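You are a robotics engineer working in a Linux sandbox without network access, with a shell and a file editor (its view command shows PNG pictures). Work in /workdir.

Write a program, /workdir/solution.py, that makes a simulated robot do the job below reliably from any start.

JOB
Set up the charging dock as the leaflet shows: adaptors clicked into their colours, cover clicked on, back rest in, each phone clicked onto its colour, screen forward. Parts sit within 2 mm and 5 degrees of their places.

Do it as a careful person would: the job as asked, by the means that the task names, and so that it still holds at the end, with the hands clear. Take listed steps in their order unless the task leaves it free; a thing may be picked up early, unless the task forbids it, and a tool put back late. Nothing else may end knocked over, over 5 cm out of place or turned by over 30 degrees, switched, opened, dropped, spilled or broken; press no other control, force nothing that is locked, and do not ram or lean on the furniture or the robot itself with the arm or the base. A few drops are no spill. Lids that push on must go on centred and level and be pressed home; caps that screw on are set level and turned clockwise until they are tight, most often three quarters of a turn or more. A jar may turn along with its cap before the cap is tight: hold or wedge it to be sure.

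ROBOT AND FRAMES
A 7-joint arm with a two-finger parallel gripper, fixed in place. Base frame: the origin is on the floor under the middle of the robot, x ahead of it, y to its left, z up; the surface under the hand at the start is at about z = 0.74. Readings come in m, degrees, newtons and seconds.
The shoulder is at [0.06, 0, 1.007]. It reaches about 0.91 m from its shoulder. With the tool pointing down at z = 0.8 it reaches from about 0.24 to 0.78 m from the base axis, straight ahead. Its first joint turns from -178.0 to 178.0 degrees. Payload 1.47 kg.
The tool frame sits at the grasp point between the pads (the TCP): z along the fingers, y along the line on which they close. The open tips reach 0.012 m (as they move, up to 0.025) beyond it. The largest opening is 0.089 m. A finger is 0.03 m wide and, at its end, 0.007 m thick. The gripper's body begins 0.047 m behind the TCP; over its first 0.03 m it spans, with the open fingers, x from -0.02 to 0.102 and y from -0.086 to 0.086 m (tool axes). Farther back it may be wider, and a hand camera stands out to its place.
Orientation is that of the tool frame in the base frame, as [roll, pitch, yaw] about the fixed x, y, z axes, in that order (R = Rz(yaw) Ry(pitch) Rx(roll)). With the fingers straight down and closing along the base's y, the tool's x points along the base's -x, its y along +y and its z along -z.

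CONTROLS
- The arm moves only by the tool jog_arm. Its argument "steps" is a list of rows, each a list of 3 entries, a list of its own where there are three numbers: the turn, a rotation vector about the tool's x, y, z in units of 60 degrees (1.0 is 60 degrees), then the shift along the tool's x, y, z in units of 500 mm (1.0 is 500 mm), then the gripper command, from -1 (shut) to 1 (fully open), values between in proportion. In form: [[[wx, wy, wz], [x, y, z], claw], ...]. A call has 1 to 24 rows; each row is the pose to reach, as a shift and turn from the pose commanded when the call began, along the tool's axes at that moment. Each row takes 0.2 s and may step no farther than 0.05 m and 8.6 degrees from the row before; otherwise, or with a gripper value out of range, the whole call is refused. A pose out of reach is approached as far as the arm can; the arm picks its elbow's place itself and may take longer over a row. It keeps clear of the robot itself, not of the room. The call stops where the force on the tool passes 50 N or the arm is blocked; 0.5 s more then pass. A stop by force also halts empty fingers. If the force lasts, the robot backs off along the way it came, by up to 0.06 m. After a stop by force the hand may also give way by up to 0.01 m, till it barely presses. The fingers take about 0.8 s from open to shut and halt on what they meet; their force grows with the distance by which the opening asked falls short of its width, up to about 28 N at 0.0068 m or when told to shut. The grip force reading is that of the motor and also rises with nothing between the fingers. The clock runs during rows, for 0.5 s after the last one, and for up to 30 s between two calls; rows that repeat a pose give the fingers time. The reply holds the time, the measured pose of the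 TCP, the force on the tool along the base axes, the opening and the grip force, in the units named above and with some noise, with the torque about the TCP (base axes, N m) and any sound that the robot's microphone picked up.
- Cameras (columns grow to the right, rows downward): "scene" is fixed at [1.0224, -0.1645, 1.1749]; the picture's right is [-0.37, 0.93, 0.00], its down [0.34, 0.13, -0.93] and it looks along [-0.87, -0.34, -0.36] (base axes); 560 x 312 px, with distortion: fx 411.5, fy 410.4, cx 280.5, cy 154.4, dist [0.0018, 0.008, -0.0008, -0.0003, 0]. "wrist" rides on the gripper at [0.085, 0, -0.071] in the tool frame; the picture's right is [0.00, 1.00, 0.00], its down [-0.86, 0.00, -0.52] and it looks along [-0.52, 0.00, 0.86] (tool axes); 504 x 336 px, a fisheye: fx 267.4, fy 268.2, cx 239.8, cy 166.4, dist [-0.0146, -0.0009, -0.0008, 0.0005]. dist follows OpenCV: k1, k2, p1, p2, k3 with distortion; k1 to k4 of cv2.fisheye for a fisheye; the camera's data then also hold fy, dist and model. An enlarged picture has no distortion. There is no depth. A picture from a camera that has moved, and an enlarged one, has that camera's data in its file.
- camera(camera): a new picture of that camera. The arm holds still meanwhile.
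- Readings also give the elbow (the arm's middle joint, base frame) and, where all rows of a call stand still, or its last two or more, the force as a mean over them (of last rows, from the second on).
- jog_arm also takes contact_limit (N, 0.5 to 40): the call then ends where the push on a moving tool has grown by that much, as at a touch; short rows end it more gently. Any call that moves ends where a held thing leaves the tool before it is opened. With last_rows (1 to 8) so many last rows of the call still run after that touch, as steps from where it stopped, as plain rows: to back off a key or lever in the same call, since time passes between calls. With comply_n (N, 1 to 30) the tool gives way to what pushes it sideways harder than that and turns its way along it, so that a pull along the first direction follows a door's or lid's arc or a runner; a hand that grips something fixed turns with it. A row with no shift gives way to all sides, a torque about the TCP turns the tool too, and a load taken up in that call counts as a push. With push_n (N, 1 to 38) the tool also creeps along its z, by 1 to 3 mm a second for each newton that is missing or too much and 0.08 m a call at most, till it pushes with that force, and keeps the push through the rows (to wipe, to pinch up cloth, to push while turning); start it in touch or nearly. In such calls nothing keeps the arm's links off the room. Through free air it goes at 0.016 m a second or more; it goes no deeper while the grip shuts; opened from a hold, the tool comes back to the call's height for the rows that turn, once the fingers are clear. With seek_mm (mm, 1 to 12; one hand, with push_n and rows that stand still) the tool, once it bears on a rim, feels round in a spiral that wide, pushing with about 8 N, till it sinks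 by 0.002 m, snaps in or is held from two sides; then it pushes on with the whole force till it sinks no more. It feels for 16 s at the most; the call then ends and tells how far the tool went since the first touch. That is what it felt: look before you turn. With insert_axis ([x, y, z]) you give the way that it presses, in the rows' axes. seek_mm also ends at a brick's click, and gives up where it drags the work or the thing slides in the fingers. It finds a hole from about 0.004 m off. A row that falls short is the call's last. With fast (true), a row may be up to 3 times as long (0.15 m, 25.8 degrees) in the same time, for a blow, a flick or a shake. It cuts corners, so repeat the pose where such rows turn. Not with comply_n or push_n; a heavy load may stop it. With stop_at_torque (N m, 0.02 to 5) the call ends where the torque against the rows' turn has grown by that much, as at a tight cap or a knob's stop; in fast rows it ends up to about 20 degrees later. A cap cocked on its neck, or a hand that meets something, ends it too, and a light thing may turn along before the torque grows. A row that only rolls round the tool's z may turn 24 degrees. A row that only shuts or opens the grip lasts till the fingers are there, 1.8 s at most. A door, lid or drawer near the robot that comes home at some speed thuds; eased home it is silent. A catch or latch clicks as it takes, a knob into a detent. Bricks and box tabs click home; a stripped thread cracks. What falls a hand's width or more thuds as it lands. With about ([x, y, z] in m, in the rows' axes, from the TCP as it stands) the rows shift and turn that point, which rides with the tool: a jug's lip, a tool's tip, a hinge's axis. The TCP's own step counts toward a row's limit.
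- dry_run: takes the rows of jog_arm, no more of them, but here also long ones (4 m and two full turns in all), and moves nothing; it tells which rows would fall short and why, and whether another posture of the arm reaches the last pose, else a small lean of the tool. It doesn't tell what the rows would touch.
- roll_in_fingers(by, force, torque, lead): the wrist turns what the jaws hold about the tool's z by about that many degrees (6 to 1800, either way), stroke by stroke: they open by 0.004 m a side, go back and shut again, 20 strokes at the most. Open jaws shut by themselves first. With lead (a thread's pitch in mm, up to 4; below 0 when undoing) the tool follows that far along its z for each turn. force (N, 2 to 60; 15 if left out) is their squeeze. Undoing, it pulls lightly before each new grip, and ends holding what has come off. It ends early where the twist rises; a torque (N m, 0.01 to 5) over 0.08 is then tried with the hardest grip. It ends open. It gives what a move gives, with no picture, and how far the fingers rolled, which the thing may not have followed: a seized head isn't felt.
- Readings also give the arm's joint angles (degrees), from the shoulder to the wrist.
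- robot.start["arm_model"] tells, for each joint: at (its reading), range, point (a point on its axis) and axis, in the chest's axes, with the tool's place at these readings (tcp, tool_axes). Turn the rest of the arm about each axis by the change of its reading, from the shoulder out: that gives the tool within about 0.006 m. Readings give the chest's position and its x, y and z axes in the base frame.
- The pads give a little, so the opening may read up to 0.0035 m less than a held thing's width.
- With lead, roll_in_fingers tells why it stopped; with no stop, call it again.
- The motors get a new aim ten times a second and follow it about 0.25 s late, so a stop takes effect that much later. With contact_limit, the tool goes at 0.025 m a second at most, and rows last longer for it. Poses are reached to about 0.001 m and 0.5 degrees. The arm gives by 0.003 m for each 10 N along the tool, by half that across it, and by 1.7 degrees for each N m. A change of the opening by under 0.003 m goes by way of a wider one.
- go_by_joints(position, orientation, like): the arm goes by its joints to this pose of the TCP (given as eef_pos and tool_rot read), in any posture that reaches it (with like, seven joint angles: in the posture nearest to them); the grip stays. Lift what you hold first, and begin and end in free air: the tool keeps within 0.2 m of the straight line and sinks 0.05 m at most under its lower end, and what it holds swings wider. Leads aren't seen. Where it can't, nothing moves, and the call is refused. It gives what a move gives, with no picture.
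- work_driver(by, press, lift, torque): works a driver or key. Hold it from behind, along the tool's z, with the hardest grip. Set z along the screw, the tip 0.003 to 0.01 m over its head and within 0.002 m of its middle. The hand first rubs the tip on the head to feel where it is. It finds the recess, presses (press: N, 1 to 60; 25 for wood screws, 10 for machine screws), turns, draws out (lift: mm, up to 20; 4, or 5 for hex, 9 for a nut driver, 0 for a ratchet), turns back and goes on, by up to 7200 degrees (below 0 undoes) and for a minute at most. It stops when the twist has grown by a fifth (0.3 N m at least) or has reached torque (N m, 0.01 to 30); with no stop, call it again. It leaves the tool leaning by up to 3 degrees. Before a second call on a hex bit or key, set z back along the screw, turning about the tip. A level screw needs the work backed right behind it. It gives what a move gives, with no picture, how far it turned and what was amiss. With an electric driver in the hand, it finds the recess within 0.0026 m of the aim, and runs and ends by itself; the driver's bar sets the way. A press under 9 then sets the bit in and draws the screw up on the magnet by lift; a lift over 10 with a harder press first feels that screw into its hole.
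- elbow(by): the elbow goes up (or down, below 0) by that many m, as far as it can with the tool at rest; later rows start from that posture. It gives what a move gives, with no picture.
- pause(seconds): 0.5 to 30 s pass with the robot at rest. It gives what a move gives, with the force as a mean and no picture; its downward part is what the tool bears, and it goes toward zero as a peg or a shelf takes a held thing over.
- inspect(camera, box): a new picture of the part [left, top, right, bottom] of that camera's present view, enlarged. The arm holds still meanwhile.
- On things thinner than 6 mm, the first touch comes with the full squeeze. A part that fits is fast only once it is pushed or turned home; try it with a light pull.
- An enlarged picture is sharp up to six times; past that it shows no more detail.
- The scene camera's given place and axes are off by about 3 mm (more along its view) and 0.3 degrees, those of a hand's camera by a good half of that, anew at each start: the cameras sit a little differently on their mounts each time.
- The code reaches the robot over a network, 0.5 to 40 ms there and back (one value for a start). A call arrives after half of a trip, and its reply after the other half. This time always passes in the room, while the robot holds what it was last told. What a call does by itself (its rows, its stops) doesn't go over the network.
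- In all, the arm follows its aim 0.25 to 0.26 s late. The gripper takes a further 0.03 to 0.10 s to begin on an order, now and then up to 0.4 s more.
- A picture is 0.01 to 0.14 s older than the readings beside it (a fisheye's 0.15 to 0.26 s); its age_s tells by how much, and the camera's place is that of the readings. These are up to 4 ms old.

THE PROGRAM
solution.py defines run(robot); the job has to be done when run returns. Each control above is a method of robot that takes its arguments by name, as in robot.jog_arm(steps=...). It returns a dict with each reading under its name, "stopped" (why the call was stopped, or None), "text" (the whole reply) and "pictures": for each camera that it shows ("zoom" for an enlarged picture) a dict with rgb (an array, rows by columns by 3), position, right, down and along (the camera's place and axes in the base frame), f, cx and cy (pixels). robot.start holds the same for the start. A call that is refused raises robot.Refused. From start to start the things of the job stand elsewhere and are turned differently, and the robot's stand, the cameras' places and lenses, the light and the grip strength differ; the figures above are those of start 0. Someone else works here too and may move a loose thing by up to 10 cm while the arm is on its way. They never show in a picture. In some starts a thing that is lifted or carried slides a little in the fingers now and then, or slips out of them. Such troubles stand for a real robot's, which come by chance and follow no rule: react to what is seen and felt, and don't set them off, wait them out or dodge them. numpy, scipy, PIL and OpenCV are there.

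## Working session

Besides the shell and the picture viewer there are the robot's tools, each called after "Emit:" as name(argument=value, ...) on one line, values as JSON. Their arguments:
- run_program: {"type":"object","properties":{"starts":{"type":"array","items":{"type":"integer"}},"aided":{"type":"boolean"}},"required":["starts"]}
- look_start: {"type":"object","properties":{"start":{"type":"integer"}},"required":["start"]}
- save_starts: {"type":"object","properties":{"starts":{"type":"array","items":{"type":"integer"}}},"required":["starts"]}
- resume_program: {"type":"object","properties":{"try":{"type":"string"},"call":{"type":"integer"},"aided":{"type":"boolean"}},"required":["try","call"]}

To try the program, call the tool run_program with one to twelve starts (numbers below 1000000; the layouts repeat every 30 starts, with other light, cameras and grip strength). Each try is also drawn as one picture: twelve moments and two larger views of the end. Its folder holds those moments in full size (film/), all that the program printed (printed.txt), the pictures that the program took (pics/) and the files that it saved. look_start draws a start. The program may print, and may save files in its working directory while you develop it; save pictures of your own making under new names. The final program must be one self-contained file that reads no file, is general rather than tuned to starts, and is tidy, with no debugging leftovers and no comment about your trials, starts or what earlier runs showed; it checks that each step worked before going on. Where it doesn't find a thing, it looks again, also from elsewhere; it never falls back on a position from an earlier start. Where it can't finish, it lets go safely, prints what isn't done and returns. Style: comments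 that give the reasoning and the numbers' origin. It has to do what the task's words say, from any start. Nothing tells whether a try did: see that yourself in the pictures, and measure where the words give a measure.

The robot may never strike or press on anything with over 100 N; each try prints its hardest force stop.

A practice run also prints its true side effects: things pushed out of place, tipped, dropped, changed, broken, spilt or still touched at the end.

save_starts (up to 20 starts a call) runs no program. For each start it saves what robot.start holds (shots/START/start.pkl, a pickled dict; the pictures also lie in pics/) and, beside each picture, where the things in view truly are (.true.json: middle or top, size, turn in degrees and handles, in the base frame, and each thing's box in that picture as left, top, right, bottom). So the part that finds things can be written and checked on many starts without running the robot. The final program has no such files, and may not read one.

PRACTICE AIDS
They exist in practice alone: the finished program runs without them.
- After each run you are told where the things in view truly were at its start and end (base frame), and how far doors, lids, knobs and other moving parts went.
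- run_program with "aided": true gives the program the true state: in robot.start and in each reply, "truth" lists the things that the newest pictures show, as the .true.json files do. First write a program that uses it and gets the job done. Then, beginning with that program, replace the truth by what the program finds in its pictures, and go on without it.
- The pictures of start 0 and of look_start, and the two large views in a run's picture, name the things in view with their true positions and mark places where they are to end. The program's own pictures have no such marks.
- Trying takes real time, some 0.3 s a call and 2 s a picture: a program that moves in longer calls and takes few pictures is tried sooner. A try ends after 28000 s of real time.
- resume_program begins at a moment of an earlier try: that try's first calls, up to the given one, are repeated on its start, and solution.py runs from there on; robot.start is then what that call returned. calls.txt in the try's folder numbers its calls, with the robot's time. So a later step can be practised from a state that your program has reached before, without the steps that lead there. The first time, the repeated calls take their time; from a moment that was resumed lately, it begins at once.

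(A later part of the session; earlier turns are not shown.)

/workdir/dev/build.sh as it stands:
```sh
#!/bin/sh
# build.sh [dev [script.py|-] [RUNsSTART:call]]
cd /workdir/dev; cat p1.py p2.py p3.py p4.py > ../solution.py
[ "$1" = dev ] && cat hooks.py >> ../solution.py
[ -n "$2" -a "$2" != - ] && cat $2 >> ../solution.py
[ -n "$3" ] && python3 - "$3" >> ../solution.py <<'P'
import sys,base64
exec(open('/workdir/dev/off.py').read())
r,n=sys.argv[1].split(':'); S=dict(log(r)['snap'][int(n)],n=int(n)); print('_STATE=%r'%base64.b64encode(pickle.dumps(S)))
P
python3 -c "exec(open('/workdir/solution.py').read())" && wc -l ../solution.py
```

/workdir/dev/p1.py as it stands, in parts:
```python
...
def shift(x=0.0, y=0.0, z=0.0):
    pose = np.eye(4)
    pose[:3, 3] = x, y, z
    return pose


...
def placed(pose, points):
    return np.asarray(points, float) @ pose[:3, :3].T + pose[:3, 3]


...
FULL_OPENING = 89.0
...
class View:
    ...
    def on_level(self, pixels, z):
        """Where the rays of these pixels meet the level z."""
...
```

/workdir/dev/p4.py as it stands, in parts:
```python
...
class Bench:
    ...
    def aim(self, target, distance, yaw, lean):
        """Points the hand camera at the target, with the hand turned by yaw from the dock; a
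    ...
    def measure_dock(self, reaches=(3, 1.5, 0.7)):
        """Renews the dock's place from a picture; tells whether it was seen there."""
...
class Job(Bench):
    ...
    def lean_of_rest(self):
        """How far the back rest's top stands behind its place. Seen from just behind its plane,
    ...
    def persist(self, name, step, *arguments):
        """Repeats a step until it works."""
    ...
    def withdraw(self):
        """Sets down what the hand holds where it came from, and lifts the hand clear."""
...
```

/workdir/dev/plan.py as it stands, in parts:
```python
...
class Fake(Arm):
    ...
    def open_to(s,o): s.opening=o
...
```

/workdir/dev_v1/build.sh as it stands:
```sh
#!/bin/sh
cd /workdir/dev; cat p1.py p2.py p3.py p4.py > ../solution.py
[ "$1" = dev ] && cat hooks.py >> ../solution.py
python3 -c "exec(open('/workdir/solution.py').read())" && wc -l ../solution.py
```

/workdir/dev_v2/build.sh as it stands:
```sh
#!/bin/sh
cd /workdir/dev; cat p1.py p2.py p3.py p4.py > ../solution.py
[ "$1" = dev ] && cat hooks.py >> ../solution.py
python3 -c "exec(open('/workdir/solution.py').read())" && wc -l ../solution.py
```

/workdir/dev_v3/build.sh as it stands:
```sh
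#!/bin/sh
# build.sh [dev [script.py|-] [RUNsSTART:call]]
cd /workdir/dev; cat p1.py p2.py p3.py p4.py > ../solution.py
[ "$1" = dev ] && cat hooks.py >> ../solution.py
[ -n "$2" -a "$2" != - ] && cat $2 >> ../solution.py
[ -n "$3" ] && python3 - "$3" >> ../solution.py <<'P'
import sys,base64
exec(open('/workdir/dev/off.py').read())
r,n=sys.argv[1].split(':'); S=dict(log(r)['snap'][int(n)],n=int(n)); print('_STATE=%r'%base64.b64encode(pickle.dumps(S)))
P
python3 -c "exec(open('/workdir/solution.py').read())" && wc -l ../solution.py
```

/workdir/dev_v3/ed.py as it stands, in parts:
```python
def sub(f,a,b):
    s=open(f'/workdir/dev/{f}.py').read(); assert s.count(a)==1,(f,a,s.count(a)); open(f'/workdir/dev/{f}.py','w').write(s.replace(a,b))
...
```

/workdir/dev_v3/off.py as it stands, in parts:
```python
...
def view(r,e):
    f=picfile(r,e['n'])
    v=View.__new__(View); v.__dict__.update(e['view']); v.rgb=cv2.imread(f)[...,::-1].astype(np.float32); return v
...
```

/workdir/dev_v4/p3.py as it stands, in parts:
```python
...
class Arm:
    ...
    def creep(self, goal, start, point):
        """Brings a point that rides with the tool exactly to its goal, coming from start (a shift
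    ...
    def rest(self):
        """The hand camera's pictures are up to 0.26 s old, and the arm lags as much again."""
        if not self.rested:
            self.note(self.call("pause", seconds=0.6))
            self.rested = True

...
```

```bash
cd /workdir; sed -n 381,760p dev/p4.py
```

```text
        grips = self.any_grips(part, part.pose)
        upright = [goal for goal in self.spots(part, quarters)[:48] if self.plan_grip(part, goal)]
        grip = self.plan_move(part, grips, upright)
        if grip or not grips:
            return grip
        if part is self.cover:
            aslant = [yaw @ turn(x=roll) for yaw in quarters for roll in (45, -45)]
            return self.plan_move(part, grips, self.spots(part, aslant)[:80])
        lying = max((turn(x=-90) @ face for face in quarters), key=lambda stance: stance[2] @ part.pose[2])
        for goal in self.spots(part, [turn(z=yaw) @ lying for yaw in (-15, 195, 5, 175)]):
            grip = norm((goal[:3, 3] - self.arm.shoulder)[:2]) > 430 and self.plan_move(part, grips, [goal])
            if grip and self.plan_move(part, self.any_grips(part, goal, righting=True), upright):
                return grip
        return None

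    def pushes(self, part):
        """The free pushes for a part, those that leave it the most room first. It runs straightest
        when pushed square to a side. A long part would spin if pushed otherwise, and a leaning one
        would topple if pushed far across."""
        at, half = part.bounds(raised(part.pose, 2))
        bottom = part.corners(part.pose)[:, 2].min()
        others = [thing for thing in self.obstacles(part) if thing[0][2, 3] + thing[1][2] > bottom + 2]
        if half.max() > 50:
            choices = [(90, 27), (270, 27), *itertools.product((0, 180), (45, 27))]
        else:
            choices = itertools.product(np.arange(0, 360, 22.5), (45, 27))
        rated = []
        for angle, length in choices:
            push = placed(turn(z=heading(at[:, np.argmax(half)]) + angle), (length, 0, 0))
            swept = np.array([shift(*share * push) @ at for share in np.linspace(0, 1, 5)])
            room = np.min([gaps(swept, np.tile(half, (5, 1)), other) for other in others], axis=0)
            if room.min() > min(room[0], 1) - 1:
                rated.append((min(room[-1], 25) + length / 9 - 8 * abs(np.sin(np.radians(2 * angle))), push))
        return [push for _, push in sorted(rated, key=lambda entry: -entry[0])]

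    def beside(self, part, way):
        """Poses of the shut fingers just behind a part that is to be pushed this way. Their flat
        side leads if there is room for it, as their back has a step that a part may jam under."""
        corners = part.corners(part.pose)
        heights = np.arange(corners[:, 2].min() + 2.5, corners[:, 2].max() - 5, 4)
        for height, swing, aside, yaw in itertools.product(heights, (0, 15, 30), (0, 8, -8), (0, 180, 90, -90)):
            foot = shift(*corners[:, :2].mean(axis=0), height)
            pivot = foot @ turn(z=heading(foot[:3, 3] - self.arm.shoulder))
            tool = foot @ turn(z=heading(way)) @ shift(y=aside) @ turn(z=yaw) @ DOWN @ shift(z=-tip_reach(0))
            tool = raised(pivot @ turn(y=-swing) @ inv(pivot) @ tool, FINGER_HALF_WIDTH * np.sin(np.radians(swing)))
            starts = (shift(*-(np.ptp(corners @ way) / 2 + back) * way) @ tool for back in range(4, 26, 2))
            yield from itertools.islice((start for start in starts if self.clear([start], 1.5, 0)), 1)

    def hooked(self, part, way):
        """Poses of the shut fingers with one corner in a window of the level cover, which can so
        be drawn off a wall. Leant by 20 degrees along the way, the corner sinks in by 2.3 mm."""
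        windows = WINDOWS if part is self.cover and tilt(part.pose) < 15 else []
        for window, lean, yaw in itertools.product(windows, (25, -25), (90, -90)):
            tool = turn(z=heading(way)) @ turn(y=20) @ turn(z=yaw) @ DOWN @ turn(y=lean)
            tips = placed(tool, list(itertools.product((-15, 15), (-7.5, 7.5), [tip_reach(0)])))
            yield shift(*placed(part.pose, window.centre - [0, 0, 2.5]) + 2 * way - tips[tips[:, 2].argmin()]) @ tool

    def plan_shove(self, part):
        """A pose of the shut fingers at a part, their push from there, and how that move is
        guarded: a push ends at a touch, while a hook is kept pressed in."""
        for push in self.pushes(part):
            way = push / norm(push)
            for starts, guard in ((self.beside(part, way), {"contact_limit": 6}),
                                  (self.hooked(part, way), {"push_n": 2})):
                for start in starts:
                    tools = [raised(start, 30), *(shift(*share * push) @ start for share in np.linspace(0, 1, 5))]
                    if self.arm.reaches(tools) and self.clear(tools, 0.8, 0, part):
                        return start, push, guard
        raise Setback("it can be neither gripped nor pushed")

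    def grasp(self, part, grip):
        """Shuts the fingers on a part. If it is bound for its seat, it is first measured once
        more from just above."""
        arm = self.arm
        arm.open_to(grip.opening)
        self.travel(backed(self.where(part) @ grip.tool, grip.hover))
        pose = self.where(part)
        if not part.fitted and grip.goal is None:
            self.lose(part)
            pose = part.pose = self.measure(part, pose, (5, 3, 1.5, 0.7))
            if pose is None:
                raise Setback("it is not where it was")

        tool = pose @ grip.tool
        arm.glide(backed(tool, grip.hover - 10))
        if not arm.creep(tool, 10 * upward(tool), (0, 0, tip_reach(grip.width))):
            self.lose(part)
            raise Setback("the fingers met something")
        arm.open_to(0)
        # The pads have centred and squared it; what is left of the arm's error stays in the hold.
        self.held, self.grip, self.sag = part, grip, part.sag
        self.hold = inv(moved(grip.tool, offset(tool, arm.tool) * [1, 0, 1, 0, 1, 0]))
        self.check_hold()

    def holding(self):
        """The opening tells whether the part is still there; soft pads may read 3.5 mm less."""
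        if self.held and not -min(3.5, self.grip.width / 2) < self.arm.opening - self.grip.width < 1.5:
            self.lose(self.held)
            self.arm.open_to(self.grip.opening)
        return self.held is not None

    def check_hold(self):
        if not self.holding():
            raise Setback("it is not between the fingers")

    def measure_hold(self):
        """Looks how far the part has slid in the fingers: without end, if it cannot be made out.
        The camera sees it edge-on there, so only clear changes count."""
        part, pose = self.held, self.where(self.held)
        view = self.arm.look(part.corners(pose))
        self.check_hold()
        unmoved, *slid = [fit([view], part.shapes, raised(pose, -slide), [1, 0.2, 1.5, 0.2, 1, 0.2], (2, 1, 0.6))
                          for slide in np.arange(0, part.half[2] - part.tips, 3)]
        seen, share = max([unmoved] + [result for result in slid if result[1] > unmoved[1] + 0.1],
                          key=lambda result: result[1])
        if share < 0.55:
            return np.inf
        change = offset(pose, seen)
        self.hold = moved(self.hold, change * (np.abs(change) > [1.2, np.inf, 2.8, np.inf, 1.5, np.inf]))
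        return norm((self.grip.tool @ self.hold)[:3, 3])

    def level_rest(self):
        """Renews the grip on the back rest without letting it topple: it is stood on the dock
        behind the cover, and the fingers, barely open, slide down on it to their place."""
        arm, rest = self.arm, self.back_rest
        tool = self.dock @ shift(0, 32, rest.half[2]) @ self.grip.tool
        self.hold, self.sag = inv(self.grip.tool), rest.half[2] - rest.tips - MARGIN
        self.travel(raised(tool, self.sag + MARGIN))
        arm.glide(tool, 3, contact_limit=2)
        self.check_hold()
        arm.open_to(self.grip.width + 3)
        arm.glide(tool, 5, contact_limit=GUARD)
        arm.open_to(0)
        self.sag = rest.sag

    def push_home(self, unloaded, found=False):
        """Lowers the held part in small steps that give way to side forces; tells whether it went
        home. Unless the seat is known to be found, the whole push is used only well inside it."""
        arm, part = self.arm, self.held
        seat_z = (self.dock @ part.seat)[2, 3]
        for _ in range(25):
            self.check_hold()
            load, height = arm.force - unloaded, self.where(part)[2, 3] - seat_z
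            home = arm.sound == "snap" if part.latches else height < part.entry / 2
            inside = found or height < part.entry - 2
            if home:
                enough = LIGHT_PUSH if part.latches else 3.0
            else:
                enough = part.push if inside else LIGHT_PUSH
            if load[2] > enough or height < -6:
                break
            # The arm gives by 0.15 mm for each newton across it; the readings are good to 1 N.
            arm.nudge((*0.3 * (load[:2] - np.clip(load[:2], -1, 1)), -2.5))
        # The push is eased to 4 N, so that the hand does not spring down as it lets go. A pull,
        # though, would undo the click.
        arm.nudge((0, 0, 0.45 * (load[2] - 4)))
        return home

    def lift(self, part, fresh):
        """Lifts the held part clear and sees to it that it is held well. A phone that slides by
        over 25 mm as it is picked up is still in its stand, maybe askew, and is gripped afresh.
        So is a part that keeps missing its seat."""
        self.arm.glide(self.arm.tool_at(self.clear_above(self.arm.here())), 12)
        slid = self.measure_hold()
        if part is self.back_rest:
            if slid > 6 or not fresh:
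                self.level_rest()
        elif part.attempts % 4 == 0 or part in self.phones and fresh and slid > 25 and part.attempts < 4:
            self.set_down(part.pose, self.where(part)[2, 3] - part.pose[2, 3])
            self.lose(part)
            raise Setback("it was not held well")

    def insert(self, part):
        arm = self.arm
        self.travel(self.dock @ shift(*part.stage) @ part.seat @ inv(self.hold))
        self.measure_hold()
        if not self.measure_dock():
            self.find_dock()
            raise Setback("the dock was not where it had been")

        # A later attempt lines up higher, in case the part hangs lower than it was seen to.
        height = part.entry + (3 if part.attempts == 1 else 3 + SLIDE)
        goal = self.dock @ part.seat @ inv(self.hold)
        foot = placed(self.hold, (0, 0, -part.half[2] - part.below))
        # A phone comes from the front, so as not to brush the back rest.
        forward = -self.dock[:3, 1] * (part in self.phones)
        if not arm.creep(shift(*0.3 * forward) @ raised(goal, height), 4 * forward + (0, 0, 10), foot):
            raise Setback("it met something over its seat")
        arm.nudge((0, 0, 0))
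        unloaded, arm.sound = arm.force, None
        arm.glide(raised(arm.tool, -height - 1), 2, contact_limit=3)
        if self.push_home(unloaded):
            return
        # Missing the seat once may be chance; if it happens again, the hand feels for it.
        if part.attempts > 1:
            arm.jog([arm.tool] * 2, push_n=LIGHT_PUSH + 1, seek_mm=3, insert_axis=(-arm.tool[2, :3]).tolist())
            arm.glide(shift(*placed(arm.tool, foot) - placed(goal, foot)) @ goal, 2)
            if self.push_home(unloaded, found=True):
                return
        raise Setback("it did not go home")

    def let_go(self):
        arm, part = self.arm, self.held
        part.pose, self.held = self.where(part), None
        arm.open_to(self.grip.opening)
        arm.glide(backed(arm.tool, self.grip.hover))

    def set_down(self, pose, height):
        """Brings the held part to that height over a pose, lowers it till it stands, lets go."""
        tool = pose @ inv(self.hold)
        self.travel(raised(tool, height))
        self.arm.glide(raised(tool, -3), 2, contact_limit=2)
        self.check_hold()
        self.let_go()

    def fetch(self, part):
        if part.pose is None and part.last is not None:
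            # The mishap may have moved the dock. If the part hides it, it is taken to have stayed.
            with contextlib.suppress(Setback):
                self.find_dock()
            self.check_phones()
            self.locate(part)
        self.survey([part])
        if part.pose is None:
            raise Setback("it is not to be seen")
        grip = self.plan_grip(part, part.pose) or self.plan_detour(part)
        if grip is None:
            self.shove(part)
            raise Setback("there was no free grip")
        self.grasp(part, grip)

    def shove(self, part):
        """Pushes a part that offers no grip toward more room, with the shut fingers. They leave
        upward, so that a leaning part falls where it is."""
        arm, (start, push, guard) = self.arm, self.plan_shove(part)
        arm.open_to(0)
        self.travel(raised(start, 30))
        self.lose(part)
        arm.creep(start, (0, 0, 10), (0, 0, tip_reach(0)))
        arm.follow([arm.tool] * 4 + [shift(*share * push) @ arm.tool for share in np.linspace(0, 1, 16)], **guard)
        arm.glide(shift(*-0.1 * push) @ raised(arm.tool, 15), 5)

    def install(self, part):
        self.arm.rest()
        fresh = not self.holding()
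        if fresh:
            self.fetch(part)
        if self.grip.goal is not None:
            self.set_down(self.grip.goal, 20)
            self.lose(part)
            raise Setback("it first had to be set right")
        part.attempts += 1
        self.lift(part, fresh)
        self.insert(part)
        part.fitted, part.grip = True, self.grip
        self.let_go()

    def unlatched(self):
        """A pop tells that a latch has let go, but not which."""
        return self.arm.latched < sum(part.fitted and part.latches for part in self.parts)

    def check_phones(self):
        """After a pop, the fitted phones are looked at from the front. One that has been knocked
        out of its seat is a loose part again."""
        phones = [part for part in self.phones if part.fitted]
        if not phones or not self.unlatched():
            return
        self.aim(placed(self.dock, (0, -130, 40)), 280, 180, 31)
        self.arm.open_to(0)
        self.measure_dock()
        seen = {part: self.measure(part, self.where(part), (3, 1.5, 0.7)) for part in phones}
        for part, pose in seen.items():
            if pose is None or norm(offset(self.where(part), pose)[:3]) > 3:
                self.lose(part)
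                part.fitted = False
                self.locate(part)

    def mend(self, kind):
        """After a pop, the parts of this kind are pushed home again, the last one first, until
        one snaps. If none does, they all were home."""
        self.check_phones()
        for part in reversed(self.parts):
            if self.unlatched() and part.fitted and part.latches and part.kind == kind:
                self.grasp(part, part.grip)
                self.arm.nudge((0, 0, 0))
                self.arm.sound = None
                self.push_home(self.arm.force)
                self.let_go()
                if self.arm.sound == "pop":
                    raise Setback("a latch has let go")
        self.arm.latched = sum(part.fitted and part.latches for part in self.parts)

    def lean_of_rest(self):
        """How far the back rest's top stands behind its place. Seen from just behind its plane,
        its white rear edge shows against the dark cover."""
        rest = self.back_rest
        rear = Mark((0, 0, rest.half[2]), rest.half[:2], 5, "white", "+y")
        self.aim(placed(self.dock @ rest.seat, (0, 4, rest.half[2])), 220, 180, 25)
        if not self.measure_dock():
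            self.find_dock()
            raise Setback("the dock was not where it had been")
        seat = self.dock @ rest.seat
        view = self.arm.look(placed(seat, rear.points))
        pixels = find_edges(view, [rear], seat @ shift(y=2), 3.2, self.bodies(rest))[1]
        pixels = pixels[np.isfinite(pixels[:, 0])]
        if len(pixels) < 15:
            raise Setback("it is not to be seen")
        return np.median(placed(inv(seat), view.on_level(pixels, seat[2, 3] + rest.half[2]))[:, 1]) - rest.half[1]

    def set_rest_upright(self):
        """The back rest is loose in its slot. Brushed by a phone, it tips back by 3 degrees and
        stays so, with its middle 2 mm off. The shut fingers then bring its top forward from
        behind, till it falls upright by itself."""
        arm, rest = self.arm, self.back_rest
        if self.lean_of_rest() < 2.3:
            return
        arm.open_to(0)
        # The finger's edge comes between two phones, 6 mm under the top. The hand leans back as
        # far as the arm's length allows, which keeps its knuckles off the phones.
        edge, back = (-FINGER_HALF_WIDTH, 0, tip_reach(0)), self.dock[:3, 1]
        tools = [self.dock @ rest.seat @ shift(x, rest.half[1], rest.half[2] - 6) @ turn(z=90) @ DOWN
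                 @ turn(y=-lean) @ inv(shift(*edge)) for lean in (10, 6, 2) for x in (-39, 39)]
        tool = next((tool for tool in tools if self.route(shift(*12 * back) @ tool)), tools[-1])
        self.travel(shift(*12 * back) @ tool)
        arm.creep(shift(*1.3 * back) @ tool, 8 * back, edge)
        arm.glide(shift(*12 * back) @ tool)
        raise Setback("it leant back")

    def persist(self, name, step, *arguments):
        """Repeats a step until it works."""
        for attempt in range(TRIES):
            try:
                return step(*arguments)
            except Setback as setback:
                print(f"{name}, attempt {attempt + 1}: {setback}")
        raise Setback(f"{name}: no success in {TRIES} attempts")

    def work(self):
        self.persist("dock", self.calibrate)
        self.persist("survey", self.survey, self.parts)
        # A phone that is knocked out of its seat comes up once more.
        for _ in range(TRIES):
            part = next((part for part in self.parts if not part.fitted), None)
            if part is None:
                return
            self.persist(part.name, self.install, part)
            self.persist(part.name, self.mend, part.kind)
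            if all(part.fitted for part in self.parts):
                self.persist(self.back_rest.name, self.set_rest_upright)
                self.persist("phones", self.mend, "phone")
        raise Setback("the phones do not stay in their seats")

    def withdraw(self):
        """Sets down what the hand holds where it came from, and lifts the hand clear."""
        if self.holding() and self.held.fitted:
            self.let_go()
        elif self.held:
            self.set_down(self.held.pose, self.held.lift)
        if self.dock is not None:
            self.arm.glide(self.arm.tool_at(self.clear_above(self.arm.here())))


def run(robot):
    job = Job(Arm(robot))
    try:
        job.work()
    except Setback as setback:
        print(f"Gave up. {setback}")
        print("Not fitted:", ", ".join(part.name for part in job.parts if not part.fitted) or "nothing")
    try:
        job.withdraw()
    except Setback as setback:
        print(f"The hand could not withdraw: {setback}")
```

```bash
cd /workdir; cat dev/ed.py; cat dev/hooks.py; grep -n "" runs/061_start58/calls.txt 2>/dev/null | sed -n 355,400p; ls runs | tail -15
```

```text
def sub(f,a,b):
    s=open(f'/workdir/dev/{f}.py').read(); assert s.count(a)==1,(f,a,s.count(a)); open(f'/workdir/dev/{f}.py','w').write(s.replace(a,b))
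def cut(f,a,b,new):
    s=open(f'/workdir/dev/{f}.py').read(); i=s.index(a); k=s.index(b,i) if b else len(s); open(f'/workdir/dev/{f}.py','w').write(s[:i]+new+s[k:])


# ============================ development hooks (not in the final file)
import pickle, time, traceback, sys, base64, copy
np.set_printoptions(precision=1, suppress=True, linewidth=170, legacy='1.25')
_T={}; _LOG=[]; _J=[None]; _N=[0]; _t0=time.time(); _LOOKS=[]; _SNAP={}; _LOC=[]; _STATE=None; _SCRIPT=None; _FAKE={}; _POPS=0
def _tt(name):
    for n,t in _T.items():
        if all(w in n for w in name.replace('dark cover','cover').split()) and not (name=='dock' and ('cover' in n or 'leaf' in n)): return t
def _tp(name):
    t=_tt(name)
    if t is None: return None,None
    P=shift(*np.multiply(t['centre'],1000.))@turn(z=t['yaw'])
    if 'adaptor' in name and t['tilt']<10: P=P@shift(z=3)
    if name=='dock': P=P@shift(z=12)
    return P,t['tilt']
def _vs(name,pose):
    P,tl=_tp(name)
    if P is None or pose is None: return ''
    if tl>10:
        c=placed(pose,(0,0,-3 if 'adaptor' in name else 0))
        return f'TRUE-ERR {(_J[0].board[:3,:3].T@(c-P[:3,3])).round(1).tolist()} tilt {tl} vs {tilt(pose):.0f}'
    return f'TRUE-ERR {offset(P,pose).round(1).tolist()} tilt {tl}'
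def _loc(pose):
    b=_J[0].board
    return None if pose is None or b is None else offset(b,pose).round(1).tolist()
def _snap():
    j=_J[0]
    if j is None: return
    a=j.arm
    return dict(latched=a.latched,mount=a.mount,claw=a.claw,lens={k:v for k,v in a.lens.items() if k!='rgb'},dock=j.dock,board=j.board,calibrated=j.calibrated,hold=j.hold,
        held=j.held and j.held.name,grip=j.grip and dict(j.grip.__dict__),
        parts={p.name:dict(fitted=p.fitted,pose=p.pose,home=p.home,last=p.last,attempts=p.attempts,grip=p.grip and dict(p.grip.__dict__)) for p in j.parts})
class _Robot:
    def __init__(s,r): s.r=r; s.start=dict(r.start); s.Refused=r.Refused; s.truth(r.start)
    def truth(s,rep):
        for t in rep.get('truth') or []: _T[t['name']]=t
    def __getattr__(s,n):
        f=getattr(s.r,n)
        def g(**k):
            _SNAP[_N[0]]=_snap()
            try: rep=f(**k)
            except s.Refused as e: _N[0]+=1; print(f'    [{_N[0]}] REFUSED',n,str(e)[:100]); raise
            _N[0]+=1; s.truth(rep)
            if k.get('camera')=='scene': _LOOKS.append(dict(n=_N[0],view={'fisheye':False},board=None,truth={}))
            ex=[l for l in rep['text'].split('\n') if l.startswith(('heard','stopped')) or 'out of reach' in l or 'seek' in l or 'left' in l]
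            if n=='go_by_joints': print(f'    [{_N[0]}] untwist',_Robot.last['joint angles'] if hasattr(_Robot,'last') else '','->',rep['joint angles'])
            if ex: print(f'    [{_N[0]}]',*[e[:110] for e in ex])
            if 'elbow' in rep: _Robot.last=rep
            if 'left the tool' in rep['text'] and _J[0].held:
                j=_J[0]; p=j.held; print('SLIP',p.name,'from',_loc(p.pose)[:2],'hand at',_loc(toolof(rep)@j.hold)[:3],'call',_N[0]); _peek(p)
            return rep
        return g
def _peek(p):
    if _T:
        _J[0].arm.call('camera',camera='scene'); print('   now at',_loc(_tp(p.name)[0]),_tp(p.name)[1])
_fit=fit
def fit(views,shapes,guess,spread,reaches,blockers=()):
    pose,share=_fit(views,shapes,guess,spread,reaches,blockers)
    name=next((p.name for p in _J[0].parts if p.shapes is shapes or p.shapes[0] is shapes[0]),'dock'); v=views[-1]
    who=sys._getframe(1).f_code.co_name
    if who=='<genexpr>': _LOC[-1]['fits'].append((pose,share)); return pose,share
    if who not in ('measure_hold','<listcomp>','fits'): print(f'  [{_N[0]}] {who} {name} share {share:.2f} d',offset(guess,pose).round(1).tolist(),_vs(name,pose))
    meta={k:x for k,x in v.__dict__.items() if k!='rgb'}
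    _LOG.append(dict(n=_N[0],who=who,name=name,view=meta,guess=guess,pose=pose,share=share,spread=spread,reaches=reaches,blockers=list(blockers),true=_tp(name),nshapes=len(shapes)))
    return pose,share
_attitude=attitude
def attitude(part,sightings,centre,blockers):
    t0=time.process_time()
    _LOC.append(dict(n=_N[0],name=part.name,ns=[v.n for v,_ in sightings],outlines=[o for _,o in sightings],centre=centre,blockers=blockers,fits=[],true=_tt(part.name)))
    pose=_LOC[-1]['pose']=_attitude(part,sightings,centre,blockers)
    print(f'[{_N[0]}] LOCATED {part.name} views',_LOC[-1]['ns'],_loc(pose),'shares',sorted((round(float(f[1]),2) for f in _LOC[-1]['fits']),reverse=True)[:4],_vs(part.name,pose),f'{time.process_time()-t0:.0f}s')
    return pose
def _wrap(cls,n,after=None,before=None):
    f=getattr(cls,n)
    def g(s,*a,**k):
        if before: before(s,*a,**k)
        r=f(s,*a,**k)
        if after: after(s,r,*a,**k)
        return r
    setattr(cls,n,g)
_wrap(Job,'__init__',lambda s,r,*a:_J.__setitem__(0,s))
def _lk(s,v,*a): v.n=_N[0]; _V[0]=v; _LOOKS.append(dict(n=_N[0],view={k:x for k,x in v.__dict__.items() if k!='rgb'},board=_J[0].board,truth=dict(_T)))
_V=[None]; _wrap(Arm,'look',_lk)
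_wrap(Job,'calibrate',lambda s,r:print(f'[{_N[0]}] calibrated',offset(inv(toolof0(s))@View(s.arm.lens).given,s.arm.mount).round(2).tolist(),_vs('dock',s.dock)))
def toolof0(s): return toolof(s.arm.robot.start)
def toolof(st):
    T=shift(*np.multiply(st['eef_pos'],1000)); T[:3,:3]=Rotation.from_euler('xyz',st['tool_rot'],degrees=True).as_matrix(); return T
def _gr(s,p,g):
    t=s.where(p)@g.tool
    print(f'[{_N[0]}] PICK {p.name}',_loc(s.where(p)),'tips',placed(g.tool,(0,0,tip_reach(g.width))).round(0).tolist(),'w',g.width,g.opening,'polar',s.arm.polar(t).round(0).tolist(),*(('goal',_loc(g.goal),s.arm.polar(g.goal@g.tool).round(0).tolist()) if g.goal is not None else ()))
_wrap(Job,'grasp',before=_gr)
_wrap(Job,'level_rest',lambda s,r:print(f'[{_N[0]}] LEVELLED',s.arm.opening) or _peek(s.held) or print('   believed',_loc(s.where(s.held))))
_wrap(Job,'lift',before=lambda s,p,f:print(f'[{_N[0]}] PLACE {p.name} w {s.arm.opening:.1f}'))
_wrap(Job,'set_down',before=lambda s,*a:print(f'[{_N[0]}] SETDOWN w {s.arm.opening:.1f}'))
def _ends(s,r,*a,**k):
    L=_Robot.last; p=s.arm.here()
    if abs(p[3]-s.arm.joints[6])>40 or abs(s.arm.joints[2])>30: print(f'    [{_N[0]}] posture',L['joint angles'],L['elbow'],p.round(0).tolist())
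_wrap(Job,'travel',_ends)
def _nud(s,r,by):
    j=_J[0]
    if j.held: print(f'    [{_N[0]}] nudge',np.round(by,1).tolist(),'off',offset(j.dock@j.held.seat,j.where(j.held)).round(1).tolist(),'F',(j.dock[:3,:3].T@s.force).round(1).tolist())
_wrap(Arm,'nudge',_nud)
_wrap(Arm,'creep',lambda s,r,g,st,p:print(f'    [{_N[0]}] creep',r,(_J[0].dock[:3,:3].T@(placed(s.tool,p)-placed(g,p))).round(1).tolist(),offset(g,s.tool)[3:].round(1).tolist()))
_H=[None]
def _mh(s,r):
    p=s.held; es=[e for e in _LOG if e['n']==_N[0]]; old=s.arm.tool@_H[0]; b=max(es,key=lambda e:e['share'])
    print(f'  [{_N[0]}] hold {p.name} {r:.2f} of {len(es)}',[int(100*e['share']) for e in es[:14]],'best',offset(old,b['pose']).round(1).tolist(),'used',offset(_H[0],s.hold).round(1).tolist(),_vs(p.name,s.where(p)))
    if norm(offset(_H[0],s.hold))>0.1: print('slide',p.name,offset(_H[0],s.hold).round(1).tolist(),_vs(p.name,s.where(p)))
_wrap(Job,'measure_hold',_mh,lambda s:_H.__setitem__(0,s.hold))
_wrap(Job,'lean_of_rest',lambda s,r:print(f'[{_N[0]}] lean {r:.1f}',_vs('back rest',s.dock@s.back_rest.seat)) or print(f'lean {r:.1f}'))
def _fs(s,r,ps):
    if ps:
        v=_V[0]
        print(f'[{_N[0]}] screens',[(round(float(np.median(strength(v.sample(v.project(placed(p.pose,[(x,-5.3,z) for x in (-16,0,16) for z in (0,12,24,36)]))),p.colour))),2),round(_loc(p.pose)[5])) for p in ps])
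_wrap(Job,'find_screens',_fs)
_follow=Arm.follow
def _fake_follow(s,tools,**o):
    """_FAKE[name] = mm carried across before the fingers let it fall."""
    j=_J[0]; p=j.held
    if p and p.name in _FAKE and not o:
        far=[k for k,t in enumerate(tools) if norm((t@j.hold-p.pose)[:2,3])>_FAKE[p.name]]
        if far:
            k=max(far[0]-1,0); del _FAKE[p.name]
            if k>1: _follow(s,tools[:k-1])
            rest=list(tools[max(k-1,0):k+3]); steps=np.round([offset(s.tool,t) for t in rest],4)
            s.note(s.call('jog_arm',steps=[[(d[3:]/60).tolist(),(d[:3]/500).tolist(),2*(j.grip.width+6)/89-1 if i else -1] for i,d in enumerate(steps)]))
            print('FAKE',p.name,'hand at',_loc(s.tool@j.hold)[:3],'call',_N[0]); s.jog([raised(s.tool,15)]); s.open_to(0); _peek(p); s.stopped=True
            return False
    return _follow(s,tools,**o)
Arm.follow=_fake_follow
def _resume(robot):
    S=pickle.loads(base64.b64decode(_STATE)); _N[0]=S['n']
    robot.start.update(robot.pause(seconds=0.5)); robot.start['chest position']=[0,0,1.007]
    robot.start['pictures']={'wrist':dict(S['lens'],rgb=np.zeros((336,504,3)))}
    j=Job(Arm(robot)); j.arm.mount,j.arm.claw=S['mount'],S['claw']
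    j.dock,j.board,j.calibrated,j.hold=S['dock'],S['board'],S['calibrated'],S['hold']; j.grip=S['grip'] and Grip(**S['grip'])
    for p in j.parts:
        p.__dict__.update(S['parts'][p.name]); p.grip=p.grip and Grip(**p.grip)
        if p.name==S['held']: j.held=p
    j.arm.latched=S.get('latched',sum(p.fitted and p.latches for p in j.parts))
    return j
def _rest_of_job(j):
    j.arm.latched-=_POPS; j.calibrate=lambda:None; sv=j.survey; j.survey=lambda w:None if len(w)>1 else sv(w)
    j.work(); j.withdraw()
_run=run
def run(robot):
    out=sys.stdout; sys.stdout=open('log.txt','w',buffering=1); robot=_Robot(robot)
    try:
        if _STATE: (_SCRIPT or _rest_of_job)(_resume(robot))
        elif _SCRIPT:
            j=Job(Arm(robot)); j.persist('dock',j.calibrate); j.persist('survey',j.survey,j.parts); _SCRIPT(j)
        else: _run(robot)
    except Exception: traceback.print_exc(file=sys.stdout)
    finally:
        _SNAP[_N[0]]=_snap()
        pickle.dump(dict(fits=_LOG,looks=_LOOKS,snap=_SNAP,loc=_LOC),open('log.pkl','wb')); print('calls',_N[0],'real',round(time.time()-_t0))
        sys.stdout.close(); sys.stdout=out; print(*[l for l in open('log.txt') if l[0] not in ' [' or 'now at' in l][-12:],sep='')
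355:355 456.0 s jog_arm
356:356 456.7 s jog_arm
357:357 457.9 s jog_arm
358:358 459.9 s jog_arm
359:359 461.1 s jog_arm
360:360 462.2 s jog_arm
361:361 463.4 s jog_arm
362:362 464.5 s jog_arm
363:363 466.3 s jog_arm
364:364 467.8 s jog_arm
365:365 469.4 s jog_arm
366:366 470.5 s pause
367:367 470.6 s inspect
368:368 470.6 s inspect
369:369 471.8 s jog_arm
370:370 475.7 s jog_arm
371:371 477.9 s jog_arm
372:372 479.0 s jog_arm
373:373 479.8 s jog_arm
374:374 480.5 s jog_arm
375:375 481.3 s jog_arm
376:376 482.0 s jog_arm
377:377 482.8 s jog_arm
378:378 483.5 s jog_arm
379:379 484.3 s jog_arm
380:380 485.0 s jog_arm
381:381 485.8 s jog_arm
382:382 487.2 s jog_arm
383:383 489.6 s jog_arm
384:384 491.9 s jog_arm
385:385 493.0 s pause
386:386 493.1 s inspect
387:387 493.2 s inspect
388:388 493.9 s jog_arm
389:389 497.5 s jog_arm
390:390 499.7 s jog_arm
391:391 500.8 s jog_arm
392:392 501.6 s jog_arm
393:393 502.3 s jog_arm
394:394 503.1 s jog_arm
395:395 503.8 s jog_arm
396:396 504.6 s jog_arm
397:397 505.3 s jog_arm
398:398 506.9 s jog_arm
399:399 509.2 s jog_arm
400:400 511.4 s jog_arm
058_start39
059_start39
060_start39
061_start49
061_start50
061_start51
061_start52
061_start53
061_start54
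061_start56
061_start57
061_start58
061_start59
061_start60
061_start66
```

```bash
cd /workdir; tail -30 runs/061_start58/log.txt; echo ------; tail -30 runs/054_start38/log.txt; cat dev/t12.py
```

```text
    [322] nudge [0.0, 0.0, 1.4] off [-0.7, 0.2, 0.3, 0.1, 0.0, -0.2] F [1.0, -2.4, 5.0]
[325] PICK red phone [269.0, 67.9, 40.1, 0.0, 0.0, 0.1] tips [0.0, 0.0, 19.0] w 10.6 26.6 polar [616.0, -93.0, 857.0, -93.0, -0.0, 0.0]
  [330] measure red phone share 0.91 d [-0.4, 0.9, -0.0, -0.1, 0.0, -0.0] TRUE-ERR [-0.2, 0.4, 0.7, -0.1, 0.0, -0.0] tilt 0
    [339] creep True [0.0, 0.4, 0.3] [-0.1, -0.1, 0.1]
[340] PLACE red phone w 10.9
  [343] hold red phone 0.19 of 14 [92, 60, 36, 0, 0, 0, 0, 0, 0, 0, 0, 0, 10, 5] best [0.2, 0.0, 0.1, -0.3, 0.2, -0.0] used [-0.0, -0.0, 0.0, 0.0, 0.0, 0.0] TRUE-ERR [0.1, -0.6, 0.5, -0.1, 0.0, -0.1] tilt 0
  [350] hold red phone 0.19 of 14 [91, 36, 32, 0, 0, 0, 0, 0, 0, 0, 0, 0, 0, 0] best [-0.2, 0.1, 0.1, -0.2, -0.0, -0.0] used [-0.0, -0.0, 0.0, 0.0, 0.0, 0.0] TRUE-ERR [0.2, -0.5, 0.7, -0.2, -0.1, -0.1] tilt 0
  [351] measure_dock dock share 1.00 d [-0.2, -0.2, 0.0, 0.0, -0.0, 0.0] TRUE-ERR [-0.1, 0.0, 0.7, 0.0, -0.0, -0.1] tilt 0
    [356] creep True [-0.3, 0.1, -0.5] [-0.1, 0.1, 0.0]
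    [357] nudge [0, 0, 0] off [-0.3, -0.2, 8.9, 0.2, 0.1, -0.0] F [0.4, 0.2, -1.0]
    [358] stopped in row 6: the force on the tool changed by as much as was asked; the commanded pose now lies on the ro
    [359] heard: snap
    [359] nudge [0.0, 0.0, -2.5] off [-0.2, -0.1, 0.7, 0.3, 0.1, -0.0] F [-1.1, 2.0, 2.0]
    [360] nudge [0.2, -0.2, -2.5] off [-0.0, 0.3, 0.2, 0.2, 0.1, -0.0] F [0.9, -0.6, 5.8]
    [361] nudge [0.0, 0.0, -2.5] off [-0.1, 0.3, 0.2, 0.3, 0.1, -0.0] F [1.2, -0.1, 8.2]
    [362] nudge [0.0, 0.0, 2.3] off [-0.1, 0.3, 0.2, 0.3, 0.1, -0.0] F [1.1, -1.5, 6.6]
  [367] measure_dock dock share 1.00 d [0.3, 0.0, -0.0, 0.0, -0.0, -0.0] TRUE-ERR [0.2, 0.1, 0.7, 0.0, -0.0, -0.1] tilt 0
[368] lean 2.9 TRUE-ERR [0.2, -1.7, 0.7, 0.0, 0.0, -0.1] tilt 2
lean 2.9
    [380] creep True [-0.4, 0.1, 0.0] [-0.1, -0.2, -0.2]
white back rest, attempt 1: it leant back
  [386] measure_dock dock share 1.00 d [0.0, -0.2, -0.0, 0.0, -0.0, 0.0] TRUE-ERR [0.2, -0.1, 0.7, 0.0, -0.0, -0.0] tilt 0
[387] lean 2.4 TRUE-ERR [0.2, -1.9, 0.7, 0.0, 0.0, -0.0] tilt 4
lean 2.4
    [396] creep True [-0.2, -0.2, 0.2] [0.1, -0.0, -0.1]
white back rest, attempt 2: it leant back
  [402] measure_dock dock share 1.00 d [0.2, -0.1, 0.0, -0.0, 0.0, 0.0] TRUE-ERR [0.4, -0.2, 0.7, -0.0, 0.0, -0.0] tilt 0
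[403] lean 0.3 TRUE-ERR [0.4, -0.0, 0.7, 0.0, 0.0, -0.0] tilt 0
lean 0.3
calls 404 real 601
------
    [317] nudge [0.0, 0.0, -2.5] off [-0.4, 0.1, 0.3, -0.2, -0.0, 0.1] F [0.3, -2.6, 7.1]
    [318] nudge [0.0, 0.0, 2.0] off [-0.4, 0.2, 0.3, -0.1, -0.0, 0.1] F [-0.0, -1.0, 4.0]
[321] PICK red phone [269.2, 67.6, 40.0, -0.1, -0.1, 0.0] tips [0.0, 0.0, 19.0] w 10.6 26.6 polar [629.0, -102.0, 857.0, -102.0, 0.0, -0.0]
  [326] measure red phone share 0.93 d [-0.1, 0.4, 0.0, 0.1, 0.0, -0.1] TRUE-ERR [0.1, 0.1, 0.5, 0.0, -0.0, 0.1] tilt 0
    [334] creep True [-0.6, 0.1, 0.5] [-0.2, 0.0, -0.0]
[335] PLACE red phone w 10.4
  [338] hold red phone 0.91 of 14 [90, 37, 38, 0, 0, 0, 0, 0, 0, 0, 9, 4, 0, 0] best [0.1, -0.3, -0.1, -0.1, 0.2, 0.1] used [0.0, 0.0, 0.0, -0.0, -0.0, 0.0] TRUE-ERR [-0.2, -0.3, 0.6, 0.1, -0.1, -0.4] tilt 0
    [342] untwist [-92.6, -7.7, 24.0, 132.4, 3.8, 54.6, -71.2] -> [-67.4, -7.0, -0.7, 132.5, -0.1, 54.4, -68.1]
  [346] hold red phone 0.81 of 14 [81, 36, 0, 0, 0, 0, 0, 0, 0, 0, 0, 0, 0, 0] best [-0.0, -0.2, -0.1, 0.0, 0.1, 0.1] used [0.0, 0.0, 0.0, -0.0, -0.0, 0.0] TRUE-ERR [-0.0, -0.3, 0.8, 0.1, -0.1, 0.1] tilt 0
  [347] measure_dock dock share 1.00 d [-0.1, 0.2, 0.0, -0.0, -0.0, 0.0] TRUE-ERR [-0.0, 0.1, 0.4, -0.0, -0.0, 0.1] tilt 0
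    [354] creep True [0.5, 0.2, -0.2] [-0.1, -0.1, -0.0]
    [355] nudge [0, 0, 0] off [-0.3, 0.7, 8.4, 0.1, -0.1, 0.0] F [-0.2, -0.1, -1.2]
    [356] heard: snap stopped in row 6: the force on the tool changed by as much as was asked; the commanded pose now lies on the ro
    [357] nudge [0.0, -0.2, -2.5] off [-0.3, -0.1, 0.4, 0.1, -0.0, 0.0] F [-0.5, 0.3, 2.2]
    [358] nudge [0.0, 0.0, -2.5] off [-0.3, -0.0, 0.4, 0.1, -0.0, 0.0] F [1.1, -2.5, 6.2]
    [359] nudge [0.0, 0.0, 1.5] off [-0.3, -0.0, 0.4, 0.1, -0.0, 0.0] F [0.8, -1.6, 5.0]
  [364] measure_dock dock share 1.00 d [0.3, -0.1, 0.0, -0.0, 0.0, -0.0] TRUE-ERR [0.3, 0.1, 0.4, -0.0, 0.0, 0.1] tilt 0
[365] lean 3.5 TRUE-ERR [1.3, -1.7, 0.4, 0.0, 0.0, 0.1] tilt 3
lean 3.5
    [375] creep True [0.1, -0.5, -0.2] [-0.0, -0.0, -0.0]
white back rest, attempt 1: it leant back
  [381] measure_dock dock share 1.00 d [-0.2, 0.3, -0.0, 0.0, 0.0, 0.0] TRUE-ERR [0.1, 0.4, 0.4, 0.0, 0.0, 0.1] tilt 0
[382] lean 3.5 TRUE-ERR [1.1, -1.4, 0.4, 0.0, 0.0, 0.1] tilt 3
lean 3.5
    [391] creep True [0.1, -0.2, -1.1] [-0.0, -0.1, -0.2]
white back rest, attempt 2: it leant back
  [397] measure_dock dock share 1.00 d [0.0, -0.5, -0.0, 0.0, -0.0, -0.0] TRUE-ERR [0.1, -0.1, 0.4, 0.0, -0.0, 0.1] tilt 0
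[398] lean 0.8 TRUE-ERR [1.1, 0.1, 0.4, 0.0, 0.0, 0.1] tilt 0
lean 0.8
calls 399 real 665
exec(open('/workdir/dev/off.py').read())
import re
rows=[]
for d in sorted(glob.glob('/workdir/runs/044_*')+glob.glob('/workdir/runs/05[14]_*')+glob.glob('/workdir/runs/061_*')):
    r=d.split('/')[-1].replace('_start','s')
    for m in re.finditer(r'\[(\d+)\] lean (\S+) TRUE-ERR \[(\S+), (\S+), .*tilt (\d+)',open(d+'/log.txt').read()):
        n=int(m[1]); S=log(r)['snap'][n]; v=views_of(r,[n])[0]; rest=back_rest(); seat=S['dock']@rest.seat
        rear = Mark((0, 0, rest.half[2]), rest.half[:2], 5, "white", "+y")
        pts,px,out=find_edges(v,[rear],seat@shift(y=2),3.2,[p.bounds(S['dock']@p.seat) for p in PARTS.values() if p.kind!='back rest']); ok=np.isfinite(px[:,0])
        y=placed(inv(seat),v.on_level(px[ok],seat[2,3]+36))[:,1]-2
        rows.append((int(m[5]),round(float(np.quantile(y,.75)),1),round(float(np.median(y)),1),int(ok.sum()),r))
for t in sorted({x[0] for x in rows}): print('tilt',t,'q75',[x[1] for x in sorted(rows) if x[0]==t],'\n   min n',min(x[3] for x in rows if x[0]==t))
```

```bash
cd /workdir; cp -r dev dev_v5; python3 - <<'E'
exec(open('dev/ed.py').read())
sub('p4','''        self.aim(placed(self.dock @ rest.seat, (0, 4, rest.half[2])), 220, 180, 25)
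        if not self.measure_dock():''','''        self.aim(placed(self.dock @ rest.seat, (0, 4, rest.half[2])), 220, 180, 25)
        self.arm.open_to(FULL_OPENING)
        if not self.measure_dock():''')
sub('p4','''        return np.median(placed(inv(seat), view.on_level(pixels, seat[2, 3] + rest.half[2]))[:, 1]) - rest.half[1]
''','''        # In shade its front edge may be taken for the rear one, so the rearmost points count.
        edge = placed(inv(seat), view.on_level(pixels, seat[2, 3] + rest.half[2]))
        return np.quantile(edge[:, 1], 0.75) - rest.half[1]
''')
sub('p4','if self.lean_of_rest() < 2.3:','if self.lean_of_rest() < 2.1:')
sub('p4','arm.creep(shift(*1.3 * back) @ tool, 8 * back, edge)','arm.creep(shift(*0.6 * back) @ tool, 8 * back, edge)')
E
cat > dev/script_lean.py <<'E'
def _SCRIPT(j):
    j.persist('rest', j.set_rest_upright); j.persist('phones', j.mend, 'phone'); j.withdraw()
E
sh dev/build.sh dev script_lean.py 061s58:365
```

```text
1714 ../solution.py
```

Emit:
resume_program(try="061_start58", call=365, aided=true)

```text
start 58: the program ran to its end; ended at 521 s after 44 calls; force stops 0; side effects: none; picture: runs/062_start58/film.png
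truly, at the start (base frame, m): white back rest middle [0.3, -0.646, 0.784], turned -180.0 degrees; red adaptor middle [0.515, -0.598, 0.766], turned -180.0 degrees; green adaptor middle [0.515, -0.478, 0.766], turned 180.0 degrees; blue adaptor middle [0.515, -0.538, 0.766], turned -180.0 degrees; dark dock cover middle [0.178, -0.388, 0.753], turned -16.0 degrees; red cased phone middle [0.031, -0.616, 0.812], turned -180.0 degrees; green cased phone middle [0.105, -0.46, 0.812], turned -180.0 degrees; blue cased phone middle [0.068, -0.538, 0.812], turned -180.0 degrees; white charging dock middle [0.3, -0.548, 0.76], turned -180.0 degrees; grey work board middle [0.3, -0.538, 0.755], turned -180.0 degrees
truly, at the end (base frame, m): white back rest middle [0.3, -0.556, 0.81], turned -180.0 degrees; dark dock cover middle [0.3, -0.546, 0.779], turned -180.0 degrees; red cased phone middle [0.378, -0.548, 0.847], turned 180.0 degrees; green cased phone middle [0.3, -0.548, 0.847], turned 180.0 degrees; blue cased phone middle [0.222, -0.548, 0.847], turned 180.0 degrees; white charging dock middle [0.3, -0.548, 0.76], turned -180.0 degrees; grey work board middle [0.3, -0.538, 0.755], turned -180.0 degrees; dock leaflet middle [0.328, -0.811, 0.873], turned -179.0 degrees
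lean 3.1
rest, attempt 1: it leant back
lean 3.6
rest, attempt 2: it leant back
lean 1.0
calls 409 real 392
```

```bash
cd /workdir; cat runs/062_start58/log.txt; cat runs/062_start58/calls.txt | tail -45 | tr '\n' ';'; ls runs/062_start58 runs/062_start58/film
```

```text
  [370] measure_dock dock share 1.00 d [0.5, -0.1, -0.0, 0.0, -0.0, 0.0] TRUE-ERR [0.3, -0.0, 0.7, 0.0, -0.0, -0.0] tilt 0
[371] lean 3.1 TRUE-ERR [0.3, -1.8, 0.7, 0.0, 0.0, -0.0] tilt 2
lean 3.1
    [383] creep True [0.3, -0.3, -0.2] [-0.2, 0.3, 0.2]
rest, attempt 1: it leant back
  [390] measure_dock dock share 1.00 d [-0.1, -0.3, -0.0, 0.0, 0.0, 0.1] TRUE-ERR [0.2, -0.3, 0.7, 0.0, 0.0, 0.0] tilt 0
[391] lean 3.6 TRUE-ERR [0.2, -2.1, 0.7, 0.0, 0.0, 0.0] tilt 3
lean 3.6
    [400] creep True [-0.2, -0.4, -0.6] [-0.1, 0.1, -0.1]
rest, attempt 2: it leant back
  [407] measure_dock dock share 1.00 d [-0.3, 0.1, -0.0, 0.0, 0.0, -0.0] TRUE-ERR [-0.1, -0.2, 0.7, 0.0, 0.0, -0.0] tilt 0
[408] lean 1.0 TRUE-ERR [-0.1, -0.0, 0.7, 0.0, 0.0, -0.0] tilt 0
lean 1.0
calls 409 real 392
365 469.4 s jog_arm;366 470.4 s pause;367 471.2 s jog_arm;368 472.5 s jog_arm;369 473.7 s pause;370 473.7 s inspect;371 473.8 s inspect;372 475.4 s jog_arm;373 479.2 s jog_arm;374 481.4 s jog_arm;375 482.5 s jog_arm;376 483.4 s jog_arm;377 484.1 s jog_arm;378 484.9 s jog_arm;379 485.6 s jog_arm;380 486.4 s jog_arm;381 487.1 s jog_arm;382 487.9 s jog_arm;383 488.6 s jog_arm;384 489.4 s jog_arm;385 490.9 s jog_arm;386 493.2 s jog_arm;387 495.4 s jog_arm;388 496.9 s jog_arm;389 498.1 s pause;390 498.1 s inspect;391 498.2 s inspect;392 499.8 s jog_arm;393 503.5 s jog_arm;394 505.8 s jog_arm;395 506.9 s jog_arm;396 507.7 s jog_arm;397 508.4 s jog_arm;398 509.2 s jog_arm;399 510.0 s jog_arm;400 510.8 s jog_arm;401 511.5 s jog_arm;402 513.0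 s jog_arm;403 515.3 s jog_arm;404 517.6 s jog_arm;405 519.2 s jog_arm;406 520.3 s pause;407 520.4 s inspect;408 520.5 s inspect;409 521.2 s jog_arm;runs/062_start58:
calls.txt
film
film.png
log.pkl
log.txt
pics
printed.txt
solution.py

runs/062_start58/film:
00_0s.png
01_27s.png
02_50s.png
03_76s.png
04_100s.png
05_130s.png
06_177s.png
07_222s.png
08_279s.png
09_348s.png
10_431s.png
11_521s.png
```

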